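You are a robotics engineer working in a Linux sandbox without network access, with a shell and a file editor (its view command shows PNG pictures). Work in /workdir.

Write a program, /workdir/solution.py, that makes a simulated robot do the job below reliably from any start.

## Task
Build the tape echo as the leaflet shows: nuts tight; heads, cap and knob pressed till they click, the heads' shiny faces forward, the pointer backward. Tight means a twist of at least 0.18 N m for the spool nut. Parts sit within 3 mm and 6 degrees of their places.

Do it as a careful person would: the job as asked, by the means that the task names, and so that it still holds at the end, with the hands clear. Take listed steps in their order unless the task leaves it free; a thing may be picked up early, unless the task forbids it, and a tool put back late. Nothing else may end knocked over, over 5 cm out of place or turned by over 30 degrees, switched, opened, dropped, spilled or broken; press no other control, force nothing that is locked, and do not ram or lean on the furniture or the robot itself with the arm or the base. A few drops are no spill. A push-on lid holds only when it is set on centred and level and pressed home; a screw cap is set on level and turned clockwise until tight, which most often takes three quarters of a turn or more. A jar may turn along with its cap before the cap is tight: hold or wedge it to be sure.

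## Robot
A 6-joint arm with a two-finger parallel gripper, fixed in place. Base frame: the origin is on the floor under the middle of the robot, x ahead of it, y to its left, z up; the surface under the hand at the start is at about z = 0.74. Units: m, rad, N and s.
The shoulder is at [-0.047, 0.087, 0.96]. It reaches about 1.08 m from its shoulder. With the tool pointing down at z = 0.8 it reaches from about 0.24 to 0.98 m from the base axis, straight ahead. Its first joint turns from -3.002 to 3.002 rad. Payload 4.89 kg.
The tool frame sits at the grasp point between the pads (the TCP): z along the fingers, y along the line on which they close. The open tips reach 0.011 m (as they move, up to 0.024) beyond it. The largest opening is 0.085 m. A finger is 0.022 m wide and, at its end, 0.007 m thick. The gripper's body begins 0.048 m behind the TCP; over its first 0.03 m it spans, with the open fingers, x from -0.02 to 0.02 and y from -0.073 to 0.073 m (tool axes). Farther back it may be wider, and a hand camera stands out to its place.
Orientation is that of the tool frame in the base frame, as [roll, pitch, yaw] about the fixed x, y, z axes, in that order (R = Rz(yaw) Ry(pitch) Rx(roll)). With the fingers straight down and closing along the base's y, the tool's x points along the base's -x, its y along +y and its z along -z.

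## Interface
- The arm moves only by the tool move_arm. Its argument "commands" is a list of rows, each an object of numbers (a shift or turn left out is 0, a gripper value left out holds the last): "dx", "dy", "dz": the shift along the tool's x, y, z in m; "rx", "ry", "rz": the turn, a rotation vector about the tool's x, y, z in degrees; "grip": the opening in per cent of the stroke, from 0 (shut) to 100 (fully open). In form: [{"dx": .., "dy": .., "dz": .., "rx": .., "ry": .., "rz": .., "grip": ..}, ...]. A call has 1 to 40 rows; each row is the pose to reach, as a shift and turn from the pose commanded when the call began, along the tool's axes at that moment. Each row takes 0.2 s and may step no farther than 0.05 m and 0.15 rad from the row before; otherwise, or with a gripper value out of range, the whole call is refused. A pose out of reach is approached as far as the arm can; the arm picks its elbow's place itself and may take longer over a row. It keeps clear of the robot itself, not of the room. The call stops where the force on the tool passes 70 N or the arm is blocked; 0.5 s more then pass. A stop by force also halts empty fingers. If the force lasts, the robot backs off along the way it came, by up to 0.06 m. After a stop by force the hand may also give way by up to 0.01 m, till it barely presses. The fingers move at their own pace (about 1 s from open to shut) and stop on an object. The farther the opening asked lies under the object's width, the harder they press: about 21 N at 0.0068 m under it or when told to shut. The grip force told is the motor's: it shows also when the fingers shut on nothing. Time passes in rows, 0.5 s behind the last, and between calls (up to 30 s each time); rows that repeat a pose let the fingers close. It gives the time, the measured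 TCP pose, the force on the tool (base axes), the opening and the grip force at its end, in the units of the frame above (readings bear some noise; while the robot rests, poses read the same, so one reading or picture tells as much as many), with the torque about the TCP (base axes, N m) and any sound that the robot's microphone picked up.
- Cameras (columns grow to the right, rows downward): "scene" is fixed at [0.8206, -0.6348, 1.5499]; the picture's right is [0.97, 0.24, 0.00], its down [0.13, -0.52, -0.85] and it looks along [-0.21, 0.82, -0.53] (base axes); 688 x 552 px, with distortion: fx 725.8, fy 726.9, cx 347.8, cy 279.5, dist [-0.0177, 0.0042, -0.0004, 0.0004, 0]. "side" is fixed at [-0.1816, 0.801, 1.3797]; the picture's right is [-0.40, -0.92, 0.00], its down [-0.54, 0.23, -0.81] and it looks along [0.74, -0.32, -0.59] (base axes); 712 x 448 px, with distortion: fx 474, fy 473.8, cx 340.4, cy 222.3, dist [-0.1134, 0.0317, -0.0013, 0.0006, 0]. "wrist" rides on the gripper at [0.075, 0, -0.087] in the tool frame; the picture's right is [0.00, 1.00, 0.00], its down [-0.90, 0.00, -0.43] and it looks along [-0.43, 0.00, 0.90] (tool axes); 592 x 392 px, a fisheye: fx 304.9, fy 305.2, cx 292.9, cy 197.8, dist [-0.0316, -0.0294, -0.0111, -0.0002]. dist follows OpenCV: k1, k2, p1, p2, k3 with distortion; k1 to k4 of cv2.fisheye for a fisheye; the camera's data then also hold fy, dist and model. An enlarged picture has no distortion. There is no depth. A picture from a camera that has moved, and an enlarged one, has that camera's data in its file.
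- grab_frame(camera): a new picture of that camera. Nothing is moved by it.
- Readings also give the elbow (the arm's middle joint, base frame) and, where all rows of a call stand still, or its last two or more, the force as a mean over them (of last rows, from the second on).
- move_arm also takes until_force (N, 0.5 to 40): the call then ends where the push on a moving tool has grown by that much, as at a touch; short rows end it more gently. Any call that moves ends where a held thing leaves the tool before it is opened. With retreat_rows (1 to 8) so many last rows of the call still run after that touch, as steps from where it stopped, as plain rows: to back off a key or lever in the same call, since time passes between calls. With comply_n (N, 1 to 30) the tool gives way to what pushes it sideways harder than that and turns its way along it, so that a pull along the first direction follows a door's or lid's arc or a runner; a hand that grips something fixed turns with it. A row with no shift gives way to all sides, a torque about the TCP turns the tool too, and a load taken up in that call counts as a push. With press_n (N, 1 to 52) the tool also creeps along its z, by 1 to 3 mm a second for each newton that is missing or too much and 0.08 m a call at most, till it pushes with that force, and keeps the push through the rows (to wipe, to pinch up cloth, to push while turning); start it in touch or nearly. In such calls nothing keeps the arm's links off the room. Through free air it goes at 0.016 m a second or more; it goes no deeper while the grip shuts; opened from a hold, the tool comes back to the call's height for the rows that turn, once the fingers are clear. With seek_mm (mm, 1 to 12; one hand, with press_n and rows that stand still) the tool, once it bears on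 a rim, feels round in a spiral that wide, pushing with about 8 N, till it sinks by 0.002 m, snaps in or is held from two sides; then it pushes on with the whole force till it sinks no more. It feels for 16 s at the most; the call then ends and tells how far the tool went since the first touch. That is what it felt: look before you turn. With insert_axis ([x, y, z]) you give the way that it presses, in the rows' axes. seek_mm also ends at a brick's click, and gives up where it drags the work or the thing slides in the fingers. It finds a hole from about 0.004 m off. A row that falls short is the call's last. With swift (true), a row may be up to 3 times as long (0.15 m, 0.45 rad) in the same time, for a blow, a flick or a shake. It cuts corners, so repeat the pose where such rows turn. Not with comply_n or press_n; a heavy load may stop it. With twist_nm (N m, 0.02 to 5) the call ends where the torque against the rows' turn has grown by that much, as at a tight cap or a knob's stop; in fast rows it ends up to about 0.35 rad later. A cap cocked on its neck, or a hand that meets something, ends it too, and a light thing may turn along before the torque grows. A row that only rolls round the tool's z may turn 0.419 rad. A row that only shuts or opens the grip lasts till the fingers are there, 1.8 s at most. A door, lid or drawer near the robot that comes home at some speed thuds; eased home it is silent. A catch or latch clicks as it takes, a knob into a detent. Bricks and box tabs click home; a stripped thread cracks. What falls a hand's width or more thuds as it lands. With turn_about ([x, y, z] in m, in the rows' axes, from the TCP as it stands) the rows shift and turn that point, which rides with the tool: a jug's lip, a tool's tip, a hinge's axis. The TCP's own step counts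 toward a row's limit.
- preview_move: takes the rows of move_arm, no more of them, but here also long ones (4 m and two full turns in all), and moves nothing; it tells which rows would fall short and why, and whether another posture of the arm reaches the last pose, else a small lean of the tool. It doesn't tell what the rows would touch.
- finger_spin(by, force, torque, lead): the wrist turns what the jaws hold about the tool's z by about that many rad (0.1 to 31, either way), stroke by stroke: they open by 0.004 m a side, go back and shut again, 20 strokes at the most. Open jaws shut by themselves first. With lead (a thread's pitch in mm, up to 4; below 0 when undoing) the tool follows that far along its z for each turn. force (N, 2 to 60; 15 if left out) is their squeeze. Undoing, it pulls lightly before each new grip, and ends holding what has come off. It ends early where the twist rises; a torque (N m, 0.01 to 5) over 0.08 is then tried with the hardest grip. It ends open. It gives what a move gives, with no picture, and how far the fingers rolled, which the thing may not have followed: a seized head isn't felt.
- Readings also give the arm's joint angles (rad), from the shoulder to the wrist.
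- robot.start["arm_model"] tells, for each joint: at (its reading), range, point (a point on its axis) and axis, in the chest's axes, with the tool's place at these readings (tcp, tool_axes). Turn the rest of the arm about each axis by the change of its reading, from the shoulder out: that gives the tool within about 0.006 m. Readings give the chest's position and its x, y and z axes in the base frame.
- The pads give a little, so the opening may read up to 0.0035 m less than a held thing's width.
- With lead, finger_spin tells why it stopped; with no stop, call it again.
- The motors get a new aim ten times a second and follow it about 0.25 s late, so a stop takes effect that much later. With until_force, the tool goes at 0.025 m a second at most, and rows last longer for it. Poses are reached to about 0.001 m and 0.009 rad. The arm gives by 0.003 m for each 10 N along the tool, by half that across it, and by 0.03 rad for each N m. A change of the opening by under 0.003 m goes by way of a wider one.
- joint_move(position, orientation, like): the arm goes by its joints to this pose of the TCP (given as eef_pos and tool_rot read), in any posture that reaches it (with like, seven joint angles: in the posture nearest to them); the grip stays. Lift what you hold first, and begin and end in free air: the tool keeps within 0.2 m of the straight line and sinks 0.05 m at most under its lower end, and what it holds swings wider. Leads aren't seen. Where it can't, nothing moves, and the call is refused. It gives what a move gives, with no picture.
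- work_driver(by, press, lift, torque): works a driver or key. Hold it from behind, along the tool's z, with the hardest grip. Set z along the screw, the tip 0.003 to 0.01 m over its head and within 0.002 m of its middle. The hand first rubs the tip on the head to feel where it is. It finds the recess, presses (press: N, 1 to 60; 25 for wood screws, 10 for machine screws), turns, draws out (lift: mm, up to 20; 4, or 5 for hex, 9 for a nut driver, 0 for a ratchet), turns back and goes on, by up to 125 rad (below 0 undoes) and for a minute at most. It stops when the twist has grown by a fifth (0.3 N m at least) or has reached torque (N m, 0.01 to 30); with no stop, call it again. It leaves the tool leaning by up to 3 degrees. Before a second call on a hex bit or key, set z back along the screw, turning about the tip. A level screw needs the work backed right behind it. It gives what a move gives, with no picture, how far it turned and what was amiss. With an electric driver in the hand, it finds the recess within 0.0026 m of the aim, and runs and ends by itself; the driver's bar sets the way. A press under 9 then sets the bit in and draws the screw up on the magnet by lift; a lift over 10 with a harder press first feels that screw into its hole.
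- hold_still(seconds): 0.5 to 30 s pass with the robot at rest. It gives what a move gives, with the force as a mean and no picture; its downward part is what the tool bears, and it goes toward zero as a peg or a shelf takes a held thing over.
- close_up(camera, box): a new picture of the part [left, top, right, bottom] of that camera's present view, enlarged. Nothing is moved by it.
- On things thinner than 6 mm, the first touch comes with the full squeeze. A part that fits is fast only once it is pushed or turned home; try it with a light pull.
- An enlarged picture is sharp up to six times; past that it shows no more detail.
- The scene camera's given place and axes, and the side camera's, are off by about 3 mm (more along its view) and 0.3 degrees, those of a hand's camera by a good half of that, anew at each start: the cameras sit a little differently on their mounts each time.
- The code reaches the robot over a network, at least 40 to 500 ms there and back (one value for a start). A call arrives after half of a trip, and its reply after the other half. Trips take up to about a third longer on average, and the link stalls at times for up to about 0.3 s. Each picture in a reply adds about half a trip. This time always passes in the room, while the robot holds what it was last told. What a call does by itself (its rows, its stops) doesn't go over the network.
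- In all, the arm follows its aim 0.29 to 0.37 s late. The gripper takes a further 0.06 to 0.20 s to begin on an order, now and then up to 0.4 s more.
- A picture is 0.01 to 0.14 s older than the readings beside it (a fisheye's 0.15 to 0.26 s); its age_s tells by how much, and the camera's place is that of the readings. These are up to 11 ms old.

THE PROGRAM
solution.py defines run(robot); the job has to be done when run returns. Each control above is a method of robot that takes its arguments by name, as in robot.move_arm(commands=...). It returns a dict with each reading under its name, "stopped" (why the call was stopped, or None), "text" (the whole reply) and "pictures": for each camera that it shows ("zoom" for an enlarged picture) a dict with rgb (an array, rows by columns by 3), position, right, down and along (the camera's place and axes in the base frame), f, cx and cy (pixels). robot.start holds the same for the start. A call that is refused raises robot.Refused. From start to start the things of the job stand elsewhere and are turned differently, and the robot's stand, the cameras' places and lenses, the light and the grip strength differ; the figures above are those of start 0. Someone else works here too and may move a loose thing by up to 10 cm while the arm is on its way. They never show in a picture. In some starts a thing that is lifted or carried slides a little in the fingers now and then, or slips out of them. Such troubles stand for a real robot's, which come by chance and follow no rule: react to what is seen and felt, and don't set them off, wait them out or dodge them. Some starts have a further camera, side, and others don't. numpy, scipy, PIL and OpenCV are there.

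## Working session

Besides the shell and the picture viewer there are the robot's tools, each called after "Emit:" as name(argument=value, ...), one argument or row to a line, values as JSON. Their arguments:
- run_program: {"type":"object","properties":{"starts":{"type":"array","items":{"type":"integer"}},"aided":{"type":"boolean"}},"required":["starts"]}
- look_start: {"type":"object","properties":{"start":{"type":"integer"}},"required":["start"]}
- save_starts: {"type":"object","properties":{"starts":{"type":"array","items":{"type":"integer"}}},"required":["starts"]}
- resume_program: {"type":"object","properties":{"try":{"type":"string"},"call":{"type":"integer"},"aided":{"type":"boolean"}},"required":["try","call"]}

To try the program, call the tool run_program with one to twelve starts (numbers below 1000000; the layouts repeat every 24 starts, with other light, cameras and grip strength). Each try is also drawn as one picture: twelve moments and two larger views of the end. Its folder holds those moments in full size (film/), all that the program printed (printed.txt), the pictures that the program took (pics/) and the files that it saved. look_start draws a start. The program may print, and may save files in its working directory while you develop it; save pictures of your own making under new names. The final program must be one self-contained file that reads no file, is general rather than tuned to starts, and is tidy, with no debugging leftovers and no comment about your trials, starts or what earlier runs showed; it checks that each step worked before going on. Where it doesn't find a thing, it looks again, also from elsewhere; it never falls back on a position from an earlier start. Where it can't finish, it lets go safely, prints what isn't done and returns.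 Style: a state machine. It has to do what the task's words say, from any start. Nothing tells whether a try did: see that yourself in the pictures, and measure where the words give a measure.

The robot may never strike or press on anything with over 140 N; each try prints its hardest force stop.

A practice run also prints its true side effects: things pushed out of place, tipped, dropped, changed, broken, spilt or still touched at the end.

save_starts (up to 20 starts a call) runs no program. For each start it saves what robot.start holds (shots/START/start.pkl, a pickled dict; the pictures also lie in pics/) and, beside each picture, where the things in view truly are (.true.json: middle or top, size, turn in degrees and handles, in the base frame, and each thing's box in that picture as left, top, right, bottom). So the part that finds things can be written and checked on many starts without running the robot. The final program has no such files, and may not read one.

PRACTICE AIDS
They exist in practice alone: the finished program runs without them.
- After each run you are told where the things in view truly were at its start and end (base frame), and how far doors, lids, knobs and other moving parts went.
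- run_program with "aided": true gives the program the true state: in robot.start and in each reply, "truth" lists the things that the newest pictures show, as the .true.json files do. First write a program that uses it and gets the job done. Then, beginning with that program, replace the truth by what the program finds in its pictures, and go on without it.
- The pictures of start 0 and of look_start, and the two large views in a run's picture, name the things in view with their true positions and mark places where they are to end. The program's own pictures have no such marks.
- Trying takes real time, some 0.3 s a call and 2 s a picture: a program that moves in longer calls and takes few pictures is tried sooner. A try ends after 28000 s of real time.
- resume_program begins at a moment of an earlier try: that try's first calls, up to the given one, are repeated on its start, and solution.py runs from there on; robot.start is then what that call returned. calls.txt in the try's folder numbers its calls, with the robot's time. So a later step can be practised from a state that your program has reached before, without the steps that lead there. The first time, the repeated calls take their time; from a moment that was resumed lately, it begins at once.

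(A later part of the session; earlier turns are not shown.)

View /tmp/ev2.png

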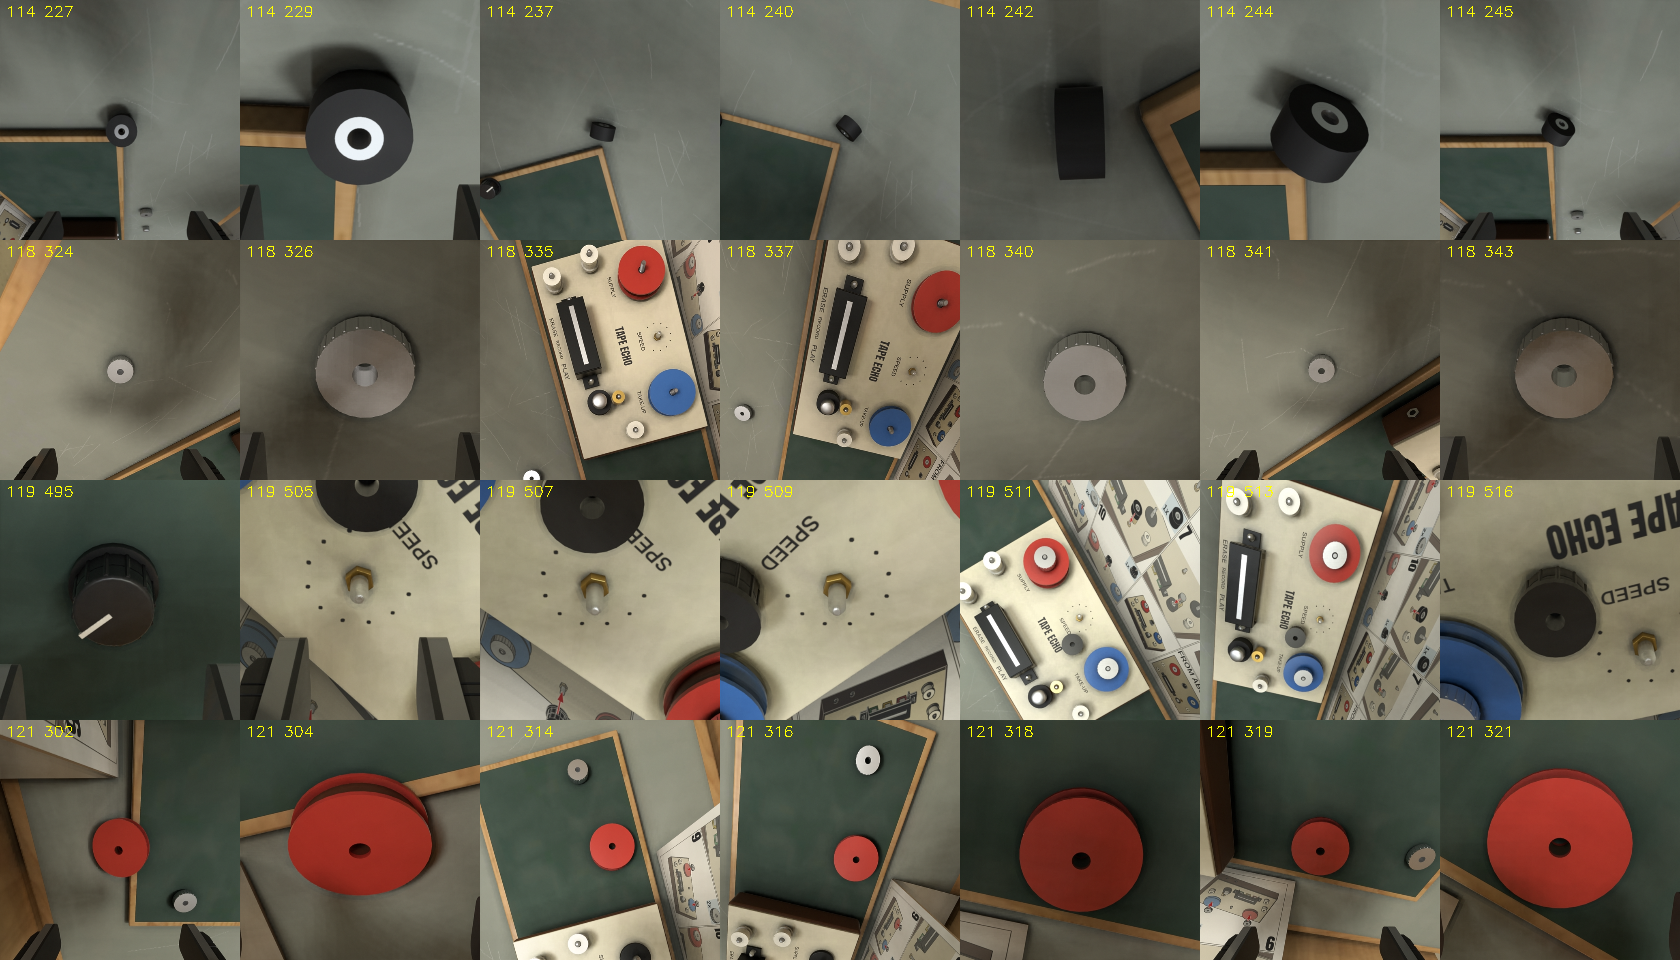

